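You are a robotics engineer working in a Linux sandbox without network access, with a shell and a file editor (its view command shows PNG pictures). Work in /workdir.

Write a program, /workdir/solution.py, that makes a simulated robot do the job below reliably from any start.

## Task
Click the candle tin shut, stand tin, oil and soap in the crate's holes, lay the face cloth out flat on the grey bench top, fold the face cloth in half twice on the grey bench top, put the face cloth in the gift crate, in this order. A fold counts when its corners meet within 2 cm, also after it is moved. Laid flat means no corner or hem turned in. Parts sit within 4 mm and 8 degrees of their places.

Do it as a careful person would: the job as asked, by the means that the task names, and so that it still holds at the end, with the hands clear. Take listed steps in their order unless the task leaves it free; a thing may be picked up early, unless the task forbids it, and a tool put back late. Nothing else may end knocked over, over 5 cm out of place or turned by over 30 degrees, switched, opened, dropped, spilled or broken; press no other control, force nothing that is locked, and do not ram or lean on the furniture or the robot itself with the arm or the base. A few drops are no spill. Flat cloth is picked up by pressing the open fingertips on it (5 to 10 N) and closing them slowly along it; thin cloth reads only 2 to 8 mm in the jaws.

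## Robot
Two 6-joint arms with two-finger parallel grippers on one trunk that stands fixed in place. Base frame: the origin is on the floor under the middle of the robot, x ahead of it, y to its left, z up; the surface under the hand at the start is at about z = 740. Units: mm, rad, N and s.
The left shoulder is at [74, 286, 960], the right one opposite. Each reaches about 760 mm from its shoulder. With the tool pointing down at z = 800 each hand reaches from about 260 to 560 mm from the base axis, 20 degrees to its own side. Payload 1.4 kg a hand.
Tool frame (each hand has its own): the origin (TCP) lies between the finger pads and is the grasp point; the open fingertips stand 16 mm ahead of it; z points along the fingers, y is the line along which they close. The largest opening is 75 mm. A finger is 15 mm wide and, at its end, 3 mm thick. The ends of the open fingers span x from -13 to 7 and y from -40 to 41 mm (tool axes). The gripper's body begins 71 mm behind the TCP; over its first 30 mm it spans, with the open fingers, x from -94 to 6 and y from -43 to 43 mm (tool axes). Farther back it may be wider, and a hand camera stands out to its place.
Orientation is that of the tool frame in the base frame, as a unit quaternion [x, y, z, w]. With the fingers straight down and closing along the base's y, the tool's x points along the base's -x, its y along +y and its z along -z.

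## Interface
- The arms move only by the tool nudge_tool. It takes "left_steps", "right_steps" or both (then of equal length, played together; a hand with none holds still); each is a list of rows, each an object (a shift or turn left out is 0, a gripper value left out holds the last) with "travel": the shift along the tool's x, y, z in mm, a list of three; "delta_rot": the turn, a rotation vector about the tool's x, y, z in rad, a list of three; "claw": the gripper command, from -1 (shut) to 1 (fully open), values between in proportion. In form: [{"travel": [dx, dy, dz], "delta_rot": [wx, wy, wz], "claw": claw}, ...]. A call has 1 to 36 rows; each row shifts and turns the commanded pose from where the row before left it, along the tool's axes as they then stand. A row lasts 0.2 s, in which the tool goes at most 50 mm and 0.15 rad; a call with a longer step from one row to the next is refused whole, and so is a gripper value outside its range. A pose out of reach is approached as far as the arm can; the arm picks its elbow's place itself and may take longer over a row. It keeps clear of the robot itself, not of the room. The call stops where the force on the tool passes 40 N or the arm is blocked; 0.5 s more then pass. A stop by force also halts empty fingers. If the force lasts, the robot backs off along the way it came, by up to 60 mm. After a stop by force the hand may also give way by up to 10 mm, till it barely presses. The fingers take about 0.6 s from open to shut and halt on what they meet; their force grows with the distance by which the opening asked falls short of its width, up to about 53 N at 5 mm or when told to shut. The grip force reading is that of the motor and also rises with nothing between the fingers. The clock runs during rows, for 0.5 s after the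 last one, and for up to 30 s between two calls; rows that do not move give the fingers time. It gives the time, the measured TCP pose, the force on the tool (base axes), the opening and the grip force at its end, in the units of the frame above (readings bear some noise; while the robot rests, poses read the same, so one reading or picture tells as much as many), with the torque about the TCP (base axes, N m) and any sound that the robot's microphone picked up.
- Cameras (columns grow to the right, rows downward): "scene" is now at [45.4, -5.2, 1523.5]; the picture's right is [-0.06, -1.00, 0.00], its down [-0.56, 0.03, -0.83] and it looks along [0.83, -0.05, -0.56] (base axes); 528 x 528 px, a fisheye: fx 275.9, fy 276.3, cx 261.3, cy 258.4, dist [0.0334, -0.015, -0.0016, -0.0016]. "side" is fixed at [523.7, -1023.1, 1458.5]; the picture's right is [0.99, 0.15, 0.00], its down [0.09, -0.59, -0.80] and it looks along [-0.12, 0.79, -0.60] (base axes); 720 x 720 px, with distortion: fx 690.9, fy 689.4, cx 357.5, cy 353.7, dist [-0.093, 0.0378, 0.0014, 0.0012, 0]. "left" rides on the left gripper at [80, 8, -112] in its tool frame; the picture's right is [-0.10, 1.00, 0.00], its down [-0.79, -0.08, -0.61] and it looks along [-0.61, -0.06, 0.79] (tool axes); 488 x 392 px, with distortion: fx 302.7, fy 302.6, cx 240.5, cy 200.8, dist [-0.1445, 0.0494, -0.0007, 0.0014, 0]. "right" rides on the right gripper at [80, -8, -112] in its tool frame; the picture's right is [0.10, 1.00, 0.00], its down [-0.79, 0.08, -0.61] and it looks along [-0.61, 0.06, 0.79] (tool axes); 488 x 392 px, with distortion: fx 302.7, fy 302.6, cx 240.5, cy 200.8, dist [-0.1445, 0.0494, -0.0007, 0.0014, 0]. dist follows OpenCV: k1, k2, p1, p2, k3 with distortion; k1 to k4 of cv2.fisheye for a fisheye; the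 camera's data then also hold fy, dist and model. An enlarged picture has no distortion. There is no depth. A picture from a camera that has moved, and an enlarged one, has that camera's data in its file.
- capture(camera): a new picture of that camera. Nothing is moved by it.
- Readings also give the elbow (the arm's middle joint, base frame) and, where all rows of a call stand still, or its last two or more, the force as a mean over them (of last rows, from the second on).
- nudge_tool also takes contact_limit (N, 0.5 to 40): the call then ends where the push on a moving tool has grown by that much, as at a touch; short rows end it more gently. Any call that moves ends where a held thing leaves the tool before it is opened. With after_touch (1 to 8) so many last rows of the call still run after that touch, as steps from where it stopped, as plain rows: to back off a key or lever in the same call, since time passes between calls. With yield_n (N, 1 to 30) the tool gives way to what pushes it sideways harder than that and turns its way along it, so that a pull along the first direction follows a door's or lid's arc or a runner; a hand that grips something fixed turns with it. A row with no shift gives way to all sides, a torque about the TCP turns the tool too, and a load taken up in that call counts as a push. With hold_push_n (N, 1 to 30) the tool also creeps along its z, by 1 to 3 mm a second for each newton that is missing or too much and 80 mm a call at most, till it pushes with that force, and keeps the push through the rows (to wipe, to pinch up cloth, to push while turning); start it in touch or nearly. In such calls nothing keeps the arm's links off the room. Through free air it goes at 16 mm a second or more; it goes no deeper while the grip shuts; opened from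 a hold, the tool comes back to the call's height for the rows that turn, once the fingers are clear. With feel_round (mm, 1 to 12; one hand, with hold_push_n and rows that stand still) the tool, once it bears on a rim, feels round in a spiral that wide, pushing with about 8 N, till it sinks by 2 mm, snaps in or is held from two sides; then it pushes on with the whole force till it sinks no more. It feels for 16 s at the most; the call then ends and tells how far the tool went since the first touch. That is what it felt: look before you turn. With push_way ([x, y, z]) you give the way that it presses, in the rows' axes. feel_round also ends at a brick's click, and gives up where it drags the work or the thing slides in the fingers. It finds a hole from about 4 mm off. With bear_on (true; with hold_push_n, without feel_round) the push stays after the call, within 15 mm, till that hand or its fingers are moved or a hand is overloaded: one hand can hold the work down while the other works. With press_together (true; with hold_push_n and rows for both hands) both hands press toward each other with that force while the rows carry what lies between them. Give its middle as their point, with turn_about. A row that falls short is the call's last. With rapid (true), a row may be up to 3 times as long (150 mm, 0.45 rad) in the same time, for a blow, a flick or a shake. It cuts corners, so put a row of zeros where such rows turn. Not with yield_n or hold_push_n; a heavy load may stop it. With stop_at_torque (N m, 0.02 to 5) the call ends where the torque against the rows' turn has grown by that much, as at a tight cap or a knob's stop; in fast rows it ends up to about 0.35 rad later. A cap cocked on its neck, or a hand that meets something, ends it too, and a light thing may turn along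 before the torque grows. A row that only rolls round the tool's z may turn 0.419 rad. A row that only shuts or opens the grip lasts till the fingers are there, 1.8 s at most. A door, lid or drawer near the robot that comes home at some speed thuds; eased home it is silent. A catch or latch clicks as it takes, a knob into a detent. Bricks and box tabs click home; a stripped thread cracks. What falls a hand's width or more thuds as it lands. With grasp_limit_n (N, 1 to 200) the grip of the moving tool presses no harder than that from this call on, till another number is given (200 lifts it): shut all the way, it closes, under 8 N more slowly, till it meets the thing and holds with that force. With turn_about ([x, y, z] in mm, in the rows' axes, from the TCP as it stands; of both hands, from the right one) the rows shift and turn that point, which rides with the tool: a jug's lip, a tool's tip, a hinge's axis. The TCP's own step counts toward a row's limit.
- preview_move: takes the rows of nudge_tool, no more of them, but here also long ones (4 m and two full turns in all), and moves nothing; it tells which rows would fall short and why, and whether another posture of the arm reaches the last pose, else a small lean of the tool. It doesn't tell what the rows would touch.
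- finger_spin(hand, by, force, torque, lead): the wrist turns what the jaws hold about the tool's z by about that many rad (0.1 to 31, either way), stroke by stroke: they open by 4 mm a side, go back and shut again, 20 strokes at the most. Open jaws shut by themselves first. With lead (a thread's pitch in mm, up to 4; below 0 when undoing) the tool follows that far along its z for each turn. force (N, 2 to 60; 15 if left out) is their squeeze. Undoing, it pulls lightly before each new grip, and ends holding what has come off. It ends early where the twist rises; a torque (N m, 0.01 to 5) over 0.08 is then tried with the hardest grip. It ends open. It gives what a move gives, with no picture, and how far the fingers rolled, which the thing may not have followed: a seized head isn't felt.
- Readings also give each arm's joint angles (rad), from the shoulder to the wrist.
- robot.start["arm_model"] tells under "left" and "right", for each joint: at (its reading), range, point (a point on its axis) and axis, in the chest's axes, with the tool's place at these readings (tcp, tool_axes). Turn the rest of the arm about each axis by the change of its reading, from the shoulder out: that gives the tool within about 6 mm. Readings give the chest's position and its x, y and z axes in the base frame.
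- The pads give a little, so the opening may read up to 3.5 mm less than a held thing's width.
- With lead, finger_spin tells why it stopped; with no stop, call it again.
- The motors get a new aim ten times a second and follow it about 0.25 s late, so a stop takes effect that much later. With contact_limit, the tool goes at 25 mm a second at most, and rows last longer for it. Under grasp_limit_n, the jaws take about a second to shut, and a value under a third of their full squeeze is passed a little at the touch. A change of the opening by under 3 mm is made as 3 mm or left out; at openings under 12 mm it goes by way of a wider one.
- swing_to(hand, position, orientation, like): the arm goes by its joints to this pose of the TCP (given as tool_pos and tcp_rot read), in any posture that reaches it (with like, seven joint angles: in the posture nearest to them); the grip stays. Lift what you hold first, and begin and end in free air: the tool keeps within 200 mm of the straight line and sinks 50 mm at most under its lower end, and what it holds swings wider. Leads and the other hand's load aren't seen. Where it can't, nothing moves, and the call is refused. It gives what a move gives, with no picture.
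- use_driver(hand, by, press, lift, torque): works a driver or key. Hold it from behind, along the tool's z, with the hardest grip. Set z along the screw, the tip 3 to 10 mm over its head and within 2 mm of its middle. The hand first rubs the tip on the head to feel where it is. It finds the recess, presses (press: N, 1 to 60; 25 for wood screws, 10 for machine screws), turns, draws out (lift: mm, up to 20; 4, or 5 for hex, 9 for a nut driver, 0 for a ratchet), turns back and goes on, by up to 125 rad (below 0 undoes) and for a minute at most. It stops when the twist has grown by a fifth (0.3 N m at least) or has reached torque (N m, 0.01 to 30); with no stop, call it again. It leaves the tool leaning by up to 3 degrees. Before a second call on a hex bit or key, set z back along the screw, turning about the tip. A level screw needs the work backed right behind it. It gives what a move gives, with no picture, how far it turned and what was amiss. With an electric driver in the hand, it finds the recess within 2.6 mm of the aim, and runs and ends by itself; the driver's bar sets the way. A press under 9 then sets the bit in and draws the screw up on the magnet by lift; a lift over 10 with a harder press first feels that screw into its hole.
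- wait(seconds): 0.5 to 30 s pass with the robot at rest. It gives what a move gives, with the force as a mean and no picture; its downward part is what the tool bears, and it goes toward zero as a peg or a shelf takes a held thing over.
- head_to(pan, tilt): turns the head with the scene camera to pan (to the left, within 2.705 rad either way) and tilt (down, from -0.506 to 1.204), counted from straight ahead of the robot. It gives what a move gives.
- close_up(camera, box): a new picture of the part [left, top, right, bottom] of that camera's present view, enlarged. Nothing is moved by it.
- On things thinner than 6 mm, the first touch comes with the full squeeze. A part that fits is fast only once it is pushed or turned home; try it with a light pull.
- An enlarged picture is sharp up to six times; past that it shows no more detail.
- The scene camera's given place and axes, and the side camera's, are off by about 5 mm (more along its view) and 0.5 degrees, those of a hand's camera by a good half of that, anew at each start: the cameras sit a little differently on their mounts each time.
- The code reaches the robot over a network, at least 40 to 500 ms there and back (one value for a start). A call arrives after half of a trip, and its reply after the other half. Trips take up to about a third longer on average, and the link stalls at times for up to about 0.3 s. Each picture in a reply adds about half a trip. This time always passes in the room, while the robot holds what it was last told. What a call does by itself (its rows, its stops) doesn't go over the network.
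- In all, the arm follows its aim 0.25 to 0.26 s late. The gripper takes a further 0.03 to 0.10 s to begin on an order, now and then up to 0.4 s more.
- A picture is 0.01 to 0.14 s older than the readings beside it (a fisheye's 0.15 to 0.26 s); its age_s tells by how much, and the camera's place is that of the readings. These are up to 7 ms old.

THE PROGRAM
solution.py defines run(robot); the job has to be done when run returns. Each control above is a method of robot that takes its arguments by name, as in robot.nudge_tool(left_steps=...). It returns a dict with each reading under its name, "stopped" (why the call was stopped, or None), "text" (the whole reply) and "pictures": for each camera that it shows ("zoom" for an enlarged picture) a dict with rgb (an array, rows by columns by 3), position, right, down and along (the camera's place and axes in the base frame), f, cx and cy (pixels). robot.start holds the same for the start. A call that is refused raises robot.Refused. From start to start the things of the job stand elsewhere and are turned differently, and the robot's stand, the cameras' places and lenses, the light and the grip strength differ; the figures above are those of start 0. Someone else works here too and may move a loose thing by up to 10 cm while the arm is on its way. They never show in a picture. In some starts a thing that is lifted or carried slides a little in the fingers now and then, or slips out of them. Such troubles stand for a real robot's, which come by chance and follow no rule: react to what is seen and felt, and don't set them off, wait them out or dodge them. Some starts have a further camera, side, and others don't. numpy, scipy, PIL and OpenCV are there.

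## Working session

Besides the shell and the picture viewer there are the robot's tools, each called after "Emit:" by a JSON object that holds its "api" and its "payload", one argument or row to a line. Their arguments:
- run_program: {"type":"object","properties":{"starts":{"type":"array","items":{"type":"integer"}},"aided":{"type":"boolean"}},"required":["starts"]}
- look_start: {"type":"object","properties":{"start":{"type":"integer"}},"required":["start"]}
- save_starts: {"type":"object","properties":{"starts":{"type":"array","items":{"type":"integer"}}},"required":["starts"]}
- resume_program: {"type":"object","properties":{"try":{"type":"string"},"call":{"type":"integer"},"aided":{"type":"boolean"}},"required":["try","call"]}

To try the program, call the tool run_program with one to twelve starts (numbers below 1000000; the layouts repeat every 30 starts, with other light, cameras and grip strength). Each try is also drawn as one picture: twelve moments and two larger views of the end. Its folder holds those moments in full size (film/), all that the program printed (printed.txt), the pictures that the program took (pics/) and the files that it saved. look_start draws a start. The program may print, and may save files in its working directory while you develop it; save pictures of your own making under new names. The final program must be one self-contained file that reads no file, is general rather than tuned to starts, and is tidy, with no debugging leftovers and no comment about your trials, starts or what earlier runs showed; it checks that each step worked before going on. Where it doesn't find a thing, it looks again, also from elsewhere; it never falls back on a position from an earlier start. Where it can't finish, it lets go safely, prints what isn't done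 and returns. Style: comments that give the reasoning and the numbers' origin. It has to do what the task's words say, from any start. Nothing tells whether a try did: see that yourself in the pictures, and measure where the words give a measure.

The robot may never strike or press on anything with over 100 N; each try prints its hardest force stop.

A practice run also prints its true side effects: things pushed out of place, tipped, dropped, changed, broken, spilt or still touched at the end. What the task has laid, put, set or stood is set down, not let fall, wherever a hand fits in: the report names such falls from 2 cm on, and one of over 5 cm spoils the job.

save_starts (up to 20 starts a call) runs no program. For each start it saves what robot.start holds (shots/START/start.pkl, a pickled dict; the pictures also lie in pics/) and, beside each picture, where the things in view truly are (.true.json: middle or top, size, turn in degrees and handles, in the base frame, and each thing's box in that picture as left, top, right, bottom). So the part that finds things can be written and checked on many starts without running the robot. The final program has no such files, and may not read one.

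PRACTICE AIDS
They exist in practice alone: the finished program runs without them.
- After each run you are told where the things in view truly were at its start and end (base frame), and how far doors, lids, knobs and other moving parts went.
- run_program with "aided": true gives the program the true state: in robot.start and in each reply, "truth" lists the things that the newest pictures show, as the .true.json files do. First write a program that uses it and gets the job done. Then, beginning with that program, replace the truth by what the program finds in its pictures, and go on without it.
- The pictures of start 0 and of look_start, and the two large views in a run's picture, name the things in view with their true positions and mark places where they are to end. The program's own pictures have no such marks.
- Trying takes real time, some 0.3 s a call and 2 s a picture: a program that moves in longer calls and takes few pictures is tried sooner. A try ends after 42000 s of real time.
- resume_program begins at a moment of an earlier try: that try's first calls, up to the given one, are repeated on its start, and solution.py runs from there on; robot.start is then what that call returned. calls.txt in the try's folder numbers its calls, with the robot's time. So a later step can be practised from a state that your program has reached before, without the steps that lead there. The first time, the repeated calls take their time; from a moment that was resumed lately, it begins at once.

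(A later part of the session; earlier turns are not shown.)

View /workdir/dev/m1.png

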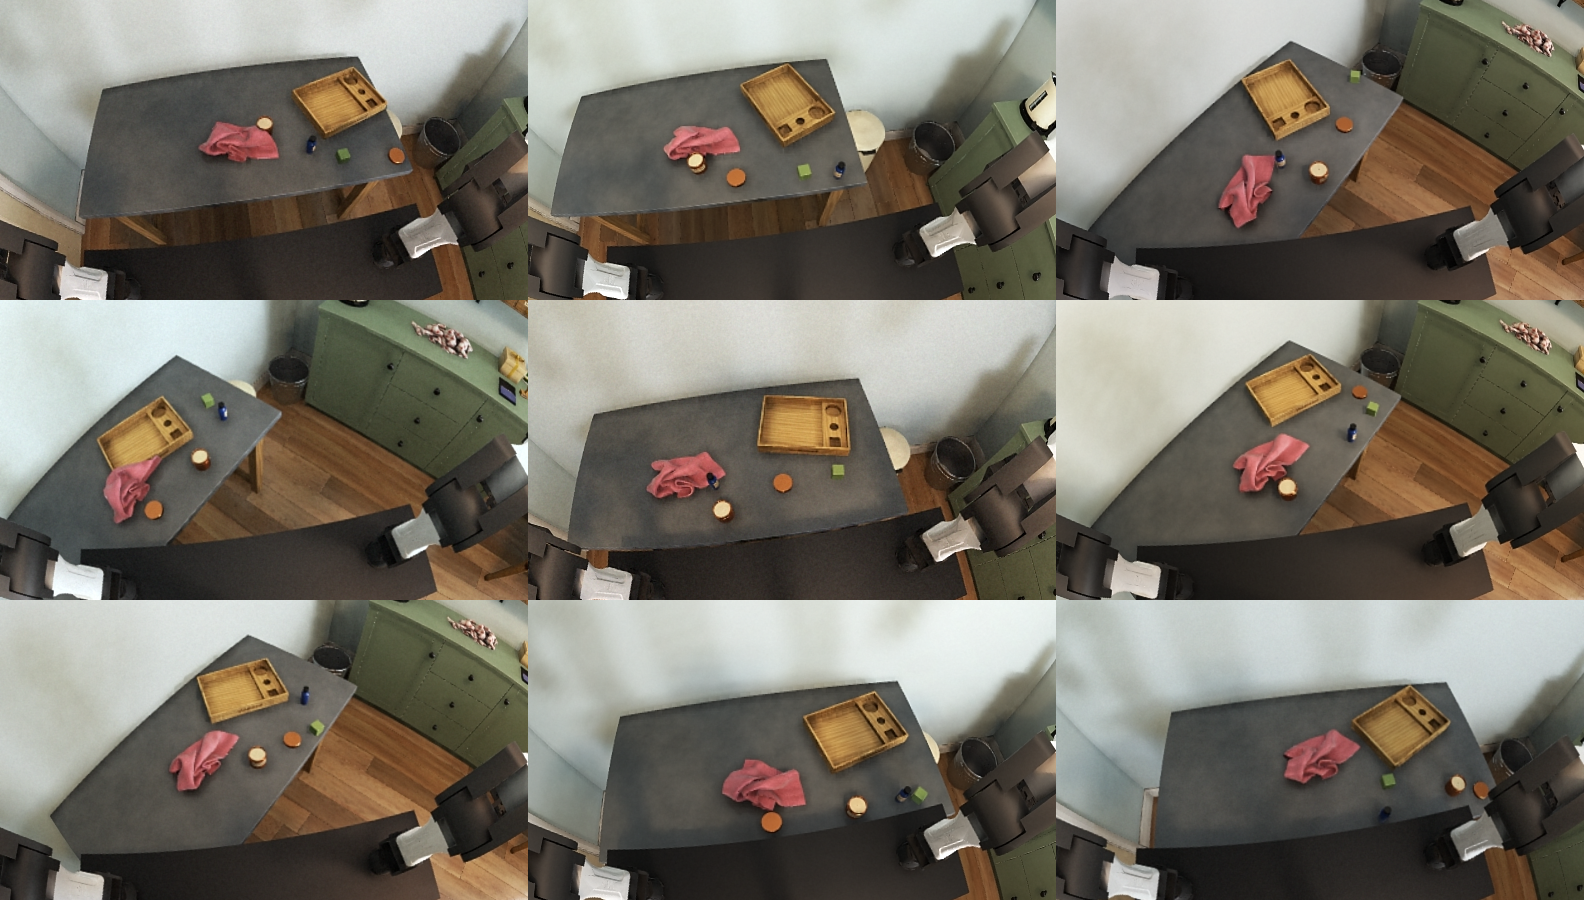

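```bash
cd /workdir && ls -la . dev src && cat src/10_geometry.py
```

```text
.:
total 44
drwxr-xr-x  8 agent agent 4096 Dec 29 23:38 .
drwxr-xr-x 22 root  root  4096 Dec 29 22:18 ..
drwxr-xr-x  2 agent agent 4096 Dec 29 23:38 dev
drwxr-xr-x  2 agent agent 4096 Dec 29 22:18 pics
drwxr-xr-x 19 agent agent 4096 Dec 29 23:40 runs
drwxr-xr-x 42 agent agent 4096 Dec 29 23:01 shots
-rw-r--r--  1 agent agent 5351 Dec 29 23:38 solution.py
drwxr-xr-x  2 agent agent 4096 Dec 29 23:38 src
drwxr-xr-x  3 agent agent 4096 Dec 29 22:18 start0

dev:
total 6768
drwxr-xr-x 2 agent agent    4096 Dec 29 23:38 .
drwxr-xr-x 8 agent agent    4096 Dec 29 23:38 ..
-rw-r--r-- 1 agent agent    4810 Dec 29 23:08 base0.py
-rw-r--r-- 1 agent agent     542 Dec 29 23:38 build.py
-rw-r--r-- 1 agent agent   29353 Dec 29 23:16 cal.pkl
-rw-r--r-- 1 agent agent    1821 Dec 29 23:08 e1.py
-rw-r--r-- 1 agent agent    2668 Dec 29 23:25 e2.py
-rw-r--r-- 1 agent agent     541 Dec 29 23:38 e3.py
-rw-r--r-- 1 agent agent    4726 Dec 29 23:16 fit0.py
-rw-r--r-- 1 agent agent    1078 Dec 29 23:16 fit1.py
-rw-r--r-- 1 agent agent    1824 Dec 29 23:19 fit2.py
-rw-r--r-- 1 agent agent    2221 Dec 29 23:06 kin0.py
-rw-r--r-- 1 agent agent 1933753 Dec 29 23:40 m1.png
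-rw-r--r-- 1 agent agent 1588564 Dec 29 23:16 m2.png
-rw-r--r-- 1 agent agent 3298373 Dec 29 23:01 m3.png
-rw-r--r-- 1 agent agent     408 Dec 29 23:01 mont.py
-rw-r--r-- 1 agent agent     533 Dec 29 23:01 summ.py
-rw-r--r-- 1 agent agent     396 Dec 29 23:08 t_ik.py
-rw-r--r-- 1 agent agent     539 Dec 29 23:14 util.py

src:
total 20
drwxr-xr-x 2 agent agent  4096 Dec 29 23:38 .
drwxr-xr-x 8 agent agent  4096 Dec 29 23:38 ..
-rw-r--r-- 1 agent agent 12135 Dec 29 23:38 10_geometry.py
import numpy as np
import cv2
from scipy.ndimage import gaussian_filter1d
from scipy.optimize import least_squares
from scipy.spatial.transform import Rotation

# Units are mm, rad and N. Poses are 4 x 4 matrices in the base frame.
TABLE = 740.0                       # the bench top's height, from the task
UP = np.array([0.0, 0.0, 1.0])


class Trouble(Exception):
    """A step that did not work; the caller may look again and retry."""


# ---------------------------------------------------------------- geometry

def turn(axis, angle):
    """Rotation matrices about x (0), y (1) or z (2), for any array of angles."""
    angle = np.asarray(angle, float)
    i, j = (axis + 1) % 3, (axis + 2) % 3
    R = np.zeros(angle.shape + (3, 3))
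    R[..., axis, axis] = 1
    R[..., i, i] = R[..., j, j] = np.cos(angle)
    R[..., j, i] = np.sin(angle)
    R[..., i, j] = -np.sin(angle)
    return R


def pose(p, R=np.eye(3)):
    p = np.asarray(p, float)
    T = np.zeros(np.broadcast_shapes(p.shape[:-1], R.shape[:-2]) + (4, 4))
    T[..., :3, :3], T[..., :3, 3], T[..., 3, 3] = R, p, 1
    return T


def standing(xy, yaw=0.0, z=TABLE):
    """The pose of an upright thing whose foot is at xy."""
    return pose([xy[0], xy[1], z], turn(2, yaw))


def shifted(T, by):
    return pose(T[..., :3, 3] + by, T[..., :3, :3])


def apply(T, points):
    return np.asarray(points, float) @ np.swapaxes(T[..., :3, :3], -1, -2) + (
        T[..., None, :3, 3] if T.ndim > 2 else T[:3, 3])


def rotvec(R):
    return Rotation.from_matrix(R).as_rotvec()


def rotmat(v):
    return Rotation.from_rotvec(v).as_matrix()


def wrap(angle, period=2 * np.pi):
    return (angle + period / 2) % period - period / 2


def unit(v):
    return v / (np.linalg.norm(v, axis=-1, keepdims=True) + 1e-12)


def norm(v):
    return np.linalg.norm(v, axis=-1)


def bearing(v):
    return np.arctan2(v[..., 1], v[..., 0])


def heading(angle):
    return np.stack([np.cos(angle), np.sin(angle)], -1)


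def cross2(a, b):
    return a[..., 0] * b[..., 1] - a[..., 1] * b[..., 0]


def at_height(xy, z):
    xy = np.asarray(xy, float)[..., :2]
    return np.concatenate([xy, np.broadcast_to(z, xy.shape[:-1])[..., None]], -1)


def yaw_of(T):
    return bearing(T[..., :2, 0])


def lean_of(T):
    """The angle between a thing's own z and the vertical."""
    return np.arccos(np.clip(T[2, 2], -1, 1))


FINGERS_DOWN = np.diag([-1.0, 1.0, -1.0])


def tool(azimuth, tilt=0.0, lean=0.0):
    """A hand's orientation: fingers down, camera behind and looking towards `azimuth`; then the
    fingertips swung forward by `tilt` (the jaws stay level) and to the left by `lean`."""
    return turn(2, azimuth) @ turn(1, -np.asarray(tilt)) @ turn(0, lean) @ FINGERS_DOWN


def tool_angles(R):
    M = R @ FINGERS_DOWN
    return np.array([np.arctan2(M[1, 0], M[0, 0]), np.arcsin(M[2, 0]), np.arctan2(M[2, 1], M[2, 2])])


# -------------------------------------------------------------- kinematics
# Link sizes and joint ranges are those of robot.start["arm_model"], taken at the posture with the
# upper arm upright and the fingers down. `side` is +1 for the left arm and -1 for the right.
UPPER_ARM = 264.0
FOREARM = np.array([245.0, 0.0, 60.0])
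WRIST_DROP = 74.0                           # from the wrist's pitch axis to its centre
WRIST_TO_TCP = np.array([-44.0, 0.0, -166.3])
# The elbow is straight at 0.24 rad; stopping at 0.42 keeps away from that singularity.
JOINT_RANGE = np.array([[-2.583, 3.019], [-1.536, 2.059], [0.42, 3.054],
                        [-1.536, 1.536], [0.035, 3.107], [-2.059, 2.059]])


def arm_base(side):
    return np.array([60.0, 300.0 * side, 960.0])


def forward(side, q):
    """The poses of shoulder, elbow, forearm's end and TCP at the joint angles q."""
    q = np.moveaxis(np.asarray(q, float), -1, 0)
    base = pose(arm_base(side), turn(2, -side * q[0]))
    shoulder = base @ pose([20, 0, 0], turn(1, q[1]))
    elbow = shoulder @ pose([0, 0, UPPER_ARM], turn(1, q[2] - np.pi / 2))
    wrist = elbow @ pose(FOREARM, turn(1, q[3] - np.pi / 2))
    flange = wrist @ pose([0, 0, -WRIST_DROP], turn(0, side * (q[4] - np.pi / 2)) @ turn(2, side * q[5]))
    return shoulder, elbow, wrist, flange @ pose(WRIST_TO_TCP, FINGERS_DOWN)


def inverse(side, T):
    """Joint angles for TCP poses, elbow up. Out of reach, the elbow's angle leaves its range."""
    R = T[..., :3, :3] @ FINGERS_DOWN
    centre = T[..., :3, 3] - R @ WRIST_TO_TCP - arm_base(side)
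    swing = bearing(centre)
    M = turn(2, -swing) @ R
    pitch = np.arctan2(M[..., 0, 2], M[..., 2, 2])
    out = norm(centre[..., :2]) - 20 + WRIST_DROP * np.sin(pitch)
    up = centre[..., 2] + WRIST_DROP * np.cos(pitch)
    a, b, wanted = UPPER_ARM, norm(FOREARM), np.hypot(out, up)
    d = np.clip(wanted, 20, a + b - 1e-6)
    q1 = np.pi / 2 - np.arctan2(up, out) - np.arccos((a * a + d * d - b * b) / (2 * a * d))
    q2 = np.pi + np.arctan2(FOREARM[2], FOREARM[0]) - np.arccos((a * a + b * b - d * d) / (2 * a * b))
    return np.stack([-side * swing, q1, q2 - np.maximum(wanted - d, 0) / 100, pitch - q1 - q2 + np.pi,
                     np.pi / 2 + side * np.arcsin(np.clip(-M[..., 1, 2], -1, 1)),
                     side * np.arctan2(M[..., 1, 0], M[..., 1, 1])], -1)


# ------------------------------------------------------------------ shapes
# The gripper in its tool frame: the task's figures, with the finger's taper read off a side view.
# A finger's front edge is at x = 6; by height z, where its back edge lies and how thick it is.
FINGER_Z = np.array([-66.0, -56.0, -44.0, -32.0, -10.0, 16.0])
FINGER_BACK = np.array([-94.0, -94.0, -62.0, -48.0, -28.0, -6.0])
FINGER_THICK = np.array([25.0, 25.0, 21.0, 16.0, 7.0, 3.0])
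FINGERTIP = 16.0
WIDE_OPEN = 75.0


def hand_spheres(side, opening):
    """Spheres (x, y, z, radius) that cover the hand, in the tool frame."""
    rows = []
    for z in (14.5, 7, -2, -12, -22, -33, -45, -56):
        back, thick = np.interp(z, FINGER_Z, FINGER_BACK), np.interp(z, FINGER_Z, FINGER_THICK)
        r = thick / 2
        for x in np.linspace(6 - r, back + r, max(2, int((6 - back) / max(thick, 7)) + 1)):
            rows += [(x, s * (opening / 2 + r), z, r) for s in (-1, 1)]
    rows += [(x, y, -77, 14) for x in (-6, -31, -56, -82) for y in (-31, -10, 10, 31)]
    rows += [(-44, 0, z, 31) for z in (-105, -135, -165)] + [(-80, 0, -98, 18)]
    rows += [(x, 6 * side, -119, 8) for x in (0, 20, 40, 60)] + [(84, 8 * side, -118, 19)]
    return np.array(rows)


def moved_spheres(T, spheres):
    centres = apply(T, spheres[:, :3])
    return np.concatenate([centres, np.broadcast_to(spheres[:, 3:], centres.shape[:-1] + (1,))], -1)


def link_spheres(side, T):
    """Spheres that cover the upper arm (the first four), the forearm and the wrist's motors."""
    shoulder, elbow, wrist, _ = forward(side, inverse(side, T))
    upper = np.array([(0, 0, z, 40) for z in (60, 130, 200, 264)], float)
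    fore = np.array([(x, 0, 55, 42) for x in (30, 85, 140, 195, 245)], float)
    motors = np.array([(20, 0, -30, 42), (60, 0, -74, 38), (80, 0, -74, 36)], float)
    return np.concatenate([moved_spheres(shoulder, upper), moved_spheres(elbow, fore),
                           moved_spheres(wrist, motors)], -2)


def solid(T, x=(0, 0), y=(0, 0), z=(0, 0), radius=0.0):
    """An upright box with rounded sides, given by its extents in the frame T; with extents of
    zero in x and y it is a cylinder."""
    centre = apply(T, [np.mean(x), np.mean(y), 0])
    return np.array([centre[0], centre[1], yaw_of(T), (x[1] - x[0]) / 2, (y[1] - y[0]) / 2, radius,
                     centre[2] + z[0], centre[2] + z[1]])


def distance(points, solids):
    """From each point to the nearest of the solids; below zero inside one."""
    nearest = np.full(points.shape[:-1], 1e4)
    for x, y, yaw, half_x, half_y, radius, low, high in solids:
        dx, dy, c, s = points[..., 0] - x, points[..., 1] - y, np.cos(yaw), np.sin(yaw)
        a, b = abs(c * dx + s * dy) - half_x, abs(c * dy - s * dx) - half_y
        a = np.hypot(np.maximum(a, 0), np.maximum(b, 0)) + np.minimum(np.maximum(a, b), 0) - radius
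        b = np.maximum(low - points[..., 2], points[..., 2] - high)
        nearest = np.minimum(nearest, np.hypot(np.maximum(a, 0), np.maximum(b, 0))
                             + np.minimum(np.maximum(a, b), 0))
    return nearest


def gap(spheres, solids):
    return (distance(spheres[..., :3], solids) - spheres[..., 3]).min(-1)


def gap_between(a, b):
    """The least gap between two sets of spheres."""
    d2 = (a[..., :, None, :3] - b[..., None, :, :3]) ** 2
    return (np.sqrt(d2.sum(-1)) - a[..., :, None, 3] - b[..., None, :, 3]).min((-1, -2))


# The robot's own shoulder plate and mast, measured in its head camera's picture.
OWN_BODY = [solid(np.eye(4), (-65, 162), (-402, 402), (850, 895)),
            solid(pose([-30, 0, 0]), z=(895, 1500), radius=30)]


def ring(radius, z, n=48):
    return at_height(radius * heading(np.arange(n) * 2 * np.pi / n), z)


def rounded_cube(size, r):
    grid = np.stack(np.meshgrid(*[(0, 0.4, 1)] * 3), -1).reshape(-1, 3)[1:]
    corner = size / 2 - r + r * unit(grid)
    return np.vstack([corner * (a, b, c) for a in (-1, 1) for b in (-1, 1) for c in (-1, 1)]) + UP * size / 2


class Part:
    """One of the small things. Its frame is at the middle of its foot. `hulls` are the convex
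    pieces of its coloured skin, whose outline is looked for in the pictures."""

    def __init__(self, name, colour, radius, height, hulls, grip_z, grip_width, hole=None, square=False):
        self.name, self.colour, self.radius, self.height, self.hulls = name, colour, radius, height, hulls
        self.grip_z, self.grip_width, self.hole, self.square = grip_z, grip_width, hole, square

    def solid(self, T):
        if lean_of(T) > 0.6 and not self.square:
            T, r = standing(T[:2, 3], bearing(T[:2, 2])), self.radius
            return solid(T, (0, self.height), (-r, r), (0, 2 * r))
        if self.square:
            return solid(T, (-self.radius, self.radius), (-self.radius, self.radius), (0, self.height))
        return solid(T, z=(0, self.height), radius=self.radius)

    def spheres(self):
        reach = self.radius * (1.3 if self.square else 1.0) - 3
        centres = np.vstack([ring(reach, z, 12) for z in (3, self.height / 2, self.height - 3)])
        return np.c_[centres, np.full(len(centres), 3.0)]


# The things' sizes, and the holes' places in the crate's frame, were measured in enlarged pictures.
TIN_BODY = np.vstack([ring(26.0, 0), ring(26.8, 0.8), ring(26.8, 39.5)])
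TIN_NECK = np.vstack([ring(25.4, 40), ring(25.4, 50)])
LID_SKIN = np.vstack([ring(27.8, 0), ring(27.8, 11.3), ring(26.8, 12.4)])
LID_SEAT = 40.0                     # the height of the lid's rim on the shut tin
LID = Part("lid", "copper", 28, 12.5, [LID_SKIN], 8, 55.6)
OPEN_TIN = Part("open tin", "copper", 27, 50, [TIN_BODY, TIN_NECK], 30, 53.6)
TIN = Part("tin", "copper", 28, 52.5, [TIN_BODY, LID_SKIN + UP * LID_SEAT], 38, 54.5, hole=(98, 60))
OIL = Part("oil", "blue", 14, 76, [np.vstack([ring(12.5, 0), ring(14, 2), ring(14, 52), ring(12.5, 56)])],
           50, 28, hole=(98, -7))
SOAP = Part("soap", "green", 17, 34, [rounded_cube(34, 2.0)], 30, 34, hole=(98, -66), square=True)

# The crate's frame is under its middle, with x towards the holes.
CRATE_X, CRATE_Y, CRATE_RIM, CRATE_WALL, CRATE_FLOOR = 142.0, 102.0, 40.0, 6.0, 5.0
INSERT_X, INSERT_TOP = 60.0, 22.0   # where the block with the holes begins, and its height
HOLE_PLAY = 0.8                     # all round each thing
BAY = np.array([(INSERT_X - CRATE_X + CRATE_WALL) / 2, 0.0, CRATE_FLOOR])
BENCH = np.array([265.0, 540.0])    # half its depth and length; its frame's x points to the wall


def crate_solids(T):
    x, y, w = CRATE_X, CRATE_Y, CRATE_WALL
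    return [solid(T, (-x, x), (-y, y), (0, CRATE_FLOOR)), solid(T, (INSERT_X, x), (-y, y), (0, INSERT_TOP)),
            solid(T, (-x, w - x), (-y, y), (0, CRATE_RIM)), solid(T, (x - w, x), (-y, y), (0, CRATE_RIM)),
            solid(T, (-x, x), (-y, w - y), (0, CRATE_RIM)), solid(T, (-x, x), (y - w, y), (0, CRATE_RIM))]
```

```bash
cd /workdir && cat dev/base0.py dev/build.py dev/util.py dev/fit0.py
```

```text
import numpy as np, cv2, pickle, time
from scipy.spatial.transform import Rotation as Rot
np.set_printoptions(precision=1,suppress=True,linewidth=170)
TABLE=740.
SIDE={'left':1.0,'right':-1.0}
def rx(a): c,s=np.cos(a),np.sin(a); return np.array([[1,0,0],[0,c,-s],[0,s,c]])
def ry(a): c,s=np.cos(a),np.sin(a); return np.array([[c,0,s],[0,1,0],[-s,0,c]])
def rz(a): c,s=np.cos(a),np.sin(a); return np.array([[c,-s,0],[s,c,0],[0,0,1]])
DOWN=np.diag([-1.,1,-1])
def tool(az,tilt=0.,lean=0.): return rz(az)@ry(-tilt)@rx(lean)@DOWN
def wrap(a): return (a+np.pi)%(2*np.pi)-np.pi
L1,L2=264.,np.hypot(245,60); B2=np.arctan2(60,245)
LIM=np.array([[-2.583,3.019],[-1.536,2.059],[0.035,3.054],[-1.536,1.536],[0.035,3.107],[-2.059,2.059]])
def fk(hand,q,frames=False):
    s=SIDE[hand]; R1=rz(-s*q[0]); p1=np.array([60,300*s,960.]); p2=p1+R1@[20,0,0]
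    R2=R1@ry(q[1]); p3=p2+R2@[0,0,L1]; R3=R2@ry(q[2]-np.pi/2); p4=p3+R3@[245,0,60]
    R4=R3@ry(q[3]-np.pi/2); p5=p4+R4@[0,0,-74]; R5=R4@rx(s*(q[4]-np.pi/2)); R6=R5@rz(s*q[5])
    p=p5+R6@[-44,0,-166.3]
    if frames: return [p1,p2,p3,p4,p5,p],[R1,R2,R3,R4,R5,R6]
    return p,R6@DOWN
def ik(hand,p,R):
    s=SIDE[hand]; R6=R@DOWN; w=np.asarray(p)-R6@[-44,0,-166.3]-[60,300*s,960.]
    yaw=np.arctan2(w[1],w[0]); M=rz(-yaw)@R6
    a=np.arcsin(np.clip(-M[1,2],-1,1)); phi=np.arctan2(M[0,2],M[2,2]); roll=np.arctan2(M[1,0],M[1,1])
    r=np.hypot(w[0],w[1])-20+74*np.sin(phi); z=w[2]+74*np.cos(phi); d=np.hypot(r,z)
    if d>L1+L2-0.01 or d<60: return None
    al=np.arccos((L1*L1+d*d-L2*L2)/(2*L1*d)); ga=np.arccos((L1*L1+L2*L2-d*d)/(2*L1*L2))
    q2=np.pi/2-np.arctan2(z,r)-al; q3=np.pi+B2-ga
    q=np.array([-s*yaw,q2,q3,phi-q2-q3+np.pi,np.pi/2+s*a,s*roll])
    return q
def okq(q,m=0.03): return q is not None and (q>LIM[:,0]+m).all() and (q<LIM[:,1]-m).all()
class Bot:
    def __init__(s,robot):
        s.r=robot; s.last=dict(robot.start); s.log=[]
    def upd(s,r):
        s.last.update(r); return r
    def pose(s,h): return np.array(s.last[h+'_tool_pos']),Rot.from_quat(s.last[h+'_tcp_rot']).as_matrix()
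    def q(s,h): return np.delete(np.array(s.last[h+'_joint angles']),2)
    def rows(s,h,poses,claws=None):
        p,R=s.pose(h); out=[]
        for i,(p2,R2) in enumerate(poses):
            row={'travel':(R.T@(p2-p)).tolist(),'delta_rot':Rot.from_matrix(R.T@R2).as_rotvec().tolist()}
            if claws is not None and claws[i] is not None: row['claw']=claws[i]
            out.append(row); p,R=p2,R2
        return out
    def move(s,left=None,right=None,step=40.,claw=None,hold=0,**kw):
        goals={h:g for h,g in(('left',left),('right',right)) if g is not None}
        n=1
        for h,(p,R) in goals.items():
            p0,R0=s.pose(h); n=max(n,int(np.ceil(np.linalg.norm(p-p0)/step)),int(np.ceil(Rot.from_matrix(R0.T@R).magnitude()/0.14)))
        n=min(n,36-hold); args={}
        for h,(p,R) in goals.items():
            p0,R0=s.pose(h); rv=Rot.from_matrix(R0.T@R).as_rotvec()
            ps=[(p0+(np.asarray(p)-p0)*k/n,R0@Rot.from_rotvec(rv*k/n).as_matrix()) for k in list(range(1,n+1))+[n]*hold]
            args[h+'_steps']=s.rows(h,ps,[claw]*len(ps))
        r=s.upd(s.r.nudge_tool(**args,**kw))
        ex={k:v for k,v in r.items() if k not in KNOWN and 'joints allow' not in k}
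        if r['stopped'] or ex: print('   stop',r['stopped'],ex)
        return r
    def swing(s,h,p,R):
        q=ik(h,p,R)
        return s.upd(s.r.swing_to(hand=h,position=list(map(float,p)),orientation=Rot.from_matrix(R).as_quat().tolist(),like=np.insert(q,2,0).tolist()))
    def cap(s,c):
        r=s.r.capture(camera=c); s.truth=r.get('truth'); return r['pictures'][c]
    def zoom(s,c,box):
        r=s.r.close_up(camera=c,box=[float(b) for b in box]); s.truth=r.get('truth'); return r['pictures']['zoom']
KNOWN=set(['stopped','time_s','text','pictures','truth','chest position','chest axes','head pan, tilt']+[h+'_'+k for h in SIDE for k in('tool_pos','tcp_rot','force','torque','grip_width','finger_force','joint angles','elbow')])
def project(c,P):
    P=np.asarray(P,float)-c['position']; x,y,z=P@c['right'],P@c['down'],P@c['along']
    m=c.get('model'); k=c.get('dist')
    if m=='fisheye':
        r=np.hypot(x,y)+1e-9; t=np.arctan2(r,z); t=t*(1+k[0]*t**2+k[1]*t**4+k[2]*t**6+k[3]*t**8); x,y=x*t/r,y*t/r
    else:
        x,y=x/z,y/z
        if m=='radial':
            r2=x*x+y*y; g=1+k[0]*r2+k[1]*r2*r2+k[4]*r2**3
            x,y=x*g+2*k[2]*x*y+k[3]*(r2+2*x*x),y*g+k[2]*(r2+2*y*y)+2*k[3]*x*y
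    return np.stack([c['f']*x+c['cx'],c.get('fy',c['f'])*y+c['cy']],-1)
def boxof(c,P,rad):
    P=np.asarray(P,float); u=project(c,P); r=np.linalg.norm(project(c,P+rad*np.asarray(c['right']))-u)
    return [u[0]-r,u[1]-r,u[0]+r,u[1]+r]
def thing(T,name,top=False):
    for t in T:
        if t['name'].endswith(name) and ('top' in t)==top: return t
import sys,glob,re
final='--final' in sys.argv
src=''.join(open(f).read() for f in sorted(glob.glob('/workdir/src/*.py')))
if final:
    src=''.join(l for l in src.splitlines(True) if not l.rstrip().endswith('#D'))
else:
    src+='\n'+open('/workdir/dev/debug.py').read()
    for f in sys.argv[1:]:
        if not f.startswith('--'): src+='\n'+open(f).read()
out='/workdir/dev/sol.py' if '--lib' in sys.argv else '/workdir/solution.py'
open(out,'w').write(src.rstrip()+'\n'); compile(src,out,'exec'); print(out,len(src.splitlines()),'lines')
import numpy as np, cv2
from PIL import Image
def mont(ims,out,n=None,size=None):
    if size: ims=[cv2.resize(i,(size,int(size*i.shape[0]/i.shape[1])),interpolation=cv2.INTER_AREA) for i in ims]
    n=n or int(np.ceil(np.sqrt(len(ims))))
    h=max(i.shape[0] for i in ims); w=max(i.shape[1] for i in ims)
    M=np.zeros((h*int(np.ceil(len(ims)/n)),w*n,3),np.uint8)
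    for i,im in enumerate(ims):
        if im.ndim==2: im=np.dstack([im]*3)
        M[i//n*h:i//n*h+im.shape[0],i%n*w:i%n*w+im.shape[1]]=im
    Image.fromarray(M).save(out)
exec(open('dev/base0.py').read())
import sys; sys.path.insert(0,'dev')
from util import *
from scipy.ndimage import gaussian_filter1d
def profiles(img,u,n,reach,step=0.5):
    d=np.arange(-reach,reach+1e-6,step); t=np.stack([-n[:,1],n[:,0]],1); acc=0
    for k in(-1.5,-.5,.5,1.5):
        xy=(u+k*t)[:,None,:]+d[None,:,None]*n[:,None,:]
        acc=acc+cv2.remap(img,xy[...,0].astype(np.float32),xy[...,1].astype(np.float32),cv2.INTER_LINEAR,borderMode=cv2.BORDER_REPLICATE)
    return d,acc/4
def seg(a,b,ds=6.):
    a,b=np.array(a,float),np.array(b,float); L=np.linalg.norm(b-a); n=max(3,int(L/ds)); s=(np.arange(n)+.5)/n
    return a+s[:,None]*(b-a),np.tile((b-a)/L,(n,1))
def circ(c,r,n=32):
    a=np.arange(n)*2*np.pi/n
    return np.array(c)+r*np.stack([np.cos(a),np.sin(a),0*a],1),np.stack([-np.sin(a),np.cos(a),0*a],1)
def rect(x0,x1,y0,y1,z,ds=6.):
    c=[(x0,y0,z),(x1,y0,z),(x1,y1,z),(x0,y1,z)]
    return [seg(c[i],c[(i+1)%4],ds) for i in range(4)]
def crate_model(eye,g):
    # returns pts,tan,kind (1 silhouette with outward = right of tangent, 0 inner)
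    P=[];T=[];K=[]
    def add(pt,k):
        P.append(pt[0]);T.append(pt[1]);K.append(np.full(len(pt[0]),k))
    front=[eye[1]<-102,eye[0]>142,eye[1]>102,eye[0]<-142]
    top=rect(-142,142,-102,102,40); bot=rect(-142,142,-102,102,0)
    for i in range(4):
        if front[i]: add(bot[i],1); add(top[i],0)
        else: add(top[i],1)
    for e in rect(-136,136,-96,96,40): add(e,0)
    zi,xi,x0,y0,r0,x1,y1,r1,x2,y2,h2=g
    add(circ((x0,y0,zi),r0),2); add(circ((x1,y1,zi),r1,20),2)
    for e in rect(x2-h2,x2+h2,y2-h2,y2+h2,zi,5): add(e,2)
    add(seg((xi,-95,zi),(xi,95,zi)),2)
    return np.vstack(P),np.vstack(T),np.hstack(K)
def hidden(P,eye):
    s=(40-P[:,2:])/(eye[2]-P[:,2:]); Q=P+s*(eye-P)
    return (abs(Q[:,0])>133)|(abs(Q[:,1])>93)
def fit(pics,x0,Rc,tc,geo0,free_geo=False,sched=(20,12,8,5,3,2,1.5,1.2,1,1),dark=None):
    xs=np.array(x0,float); geo=np.array(geo0,float); N=len(pics)
    def unpack(v): return v[:6*N].reshape(N,6),(v[6*N:] if free_geo else geo)
    v=np.r_[xs.ravel(),geo] if free_geo else xs.ravel().copy()
    def world(x,P): return (P@Rot.from_rotvec(x[3:]/100).as_matrix().T+x[:3])@Rc.T+tc
    for sg in sched:
        A=[];Bv=[];W=[]
        xs,g=unpack(v)
        for i,c in enumerate(pics):
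            x=xs[i]; eye=Rot.from_rotvec(x[3:]/100).as_matrix().T@(Rc.T@(c['position']-tc)-x[:3])
            P,T,K=crate_model(eye,g); u=project(c,world(x,P)); t=project(c,world(x,P+0.1*T))-u; t/=np.linalg.norm(t,axis=1)[:,None]
            n=np.stack([-t[:,1],t[:,0]],1); h,w=c['rgb'].shape[:2]
            ok=(u[:,0]>3)&(u[:,0]<w-4)&(u[:,1]>3)&(u[:,1]<h-4)&~((K==2)&hidden(P,eye))
            if dark is not None: ok&=~dark[np.clip(u[:,1].astype(int),0,h-1),np.clip(u[:,0].astype(int),0,w-1)]
            if sg>3: ok&=K==1
            d,pr=profiles(c['rgb'].astype(np.float32),u,n,3*sg+2)
            gr=gaussian_filter1d(pr,1.5,axis=1,order=1)
            e=np.where((K==1)[:,None],np.maximum(-(gr[...,0]-gr[...,2]),0),np.linalg.norm(gr,axis=2)/1.7)
            wt=e**3*np.exp(-d**2/2/sg**2); s=wt.sum(1)+1e-6; r=(wt*d).sum(1)/s; conf=s/(s+30)*ok
            J=np.zeros((len(P),len(v)))
            for k in list(range(6*i,6*i+6))+(list(range(6*N,len(v))) if free_geo else []):
                v2=v.copy(); v2[k]+=1e-3; xs2,g2=unpack(v2); P2=crate_model(eye,g2)[0] if k>=6*N else P
                if len(P2)!=len(P): continue
                J[:,k]=((project(c,world(xs2[i],P2))-u)*n).sum(1)/1e-3
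            A.append(J);Bv.append(r);W.append(conf)
        A=np.vstack(A);r=np.hstack(Bv);w0=np.hstack(W); dv=np.zeros(len(v))
        for it in range(5):
            w=w0/(1+((r-A@dv)/(0.5*sg))**2); dv=np.linalg.solve((A.T*w)@A+1e-3*sg*sg*np.eye(len(v)),(A.T*w)@r)
        v+=dv
    xs,g=unpack(v); ims=[]
    for x,c in zip(xs,pics):
        eye=Rot.from_rotvec(x[3:]/100).as_matrix().T@(Rc.T@(c['position']-tc)-x[:3]); im=c['rgb'].copy()
        for p in project(c,world(x,crate_model(eye,g)[0])): cv2.circle(im,(int(p[0]*8),int(p[1]*8)),6,(0,255,255),-1,cv2.LINE_AA,3)
        ims.append(im)
    return xs,g,ims,np.sqrt((w*r*r).sum()/w.sum()),w.sum()
if __name__=='__main__':
  np.set_printoptions(precision=2)
  allim=[]
  for s in (3,7,20):
    T,D,S,sc=pickle.load(open(f'runs/004_start{s}/e1.pkl','rb')); D=dict(D); cr=thing(T,'crate')
    Rc=rz(np.radians(cr['yaw'])); tc=np.array(cr['centre'])-[0,0,20]
    pics=[D['scenecrate'],D['sidecrate']]; g0=[20,59,97,56,29,97,-8,16,97,-62,19]
    xs,g,ims,e,n=fit(pics,np.zeros((2,6)),Rc,tc,g0,False,sched=(20,15,12,8,6,4,4,4))
    xs,g,ims,e,n=fit(pics,xs,Rc,tc,g0,True,sched=(3,)*12+(2,)*6+(1.5,)*6+(1,)*4); print(xs,g,e,n); allim+=ims
  mont(allim[:4],'dev/m1.png',2)
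```

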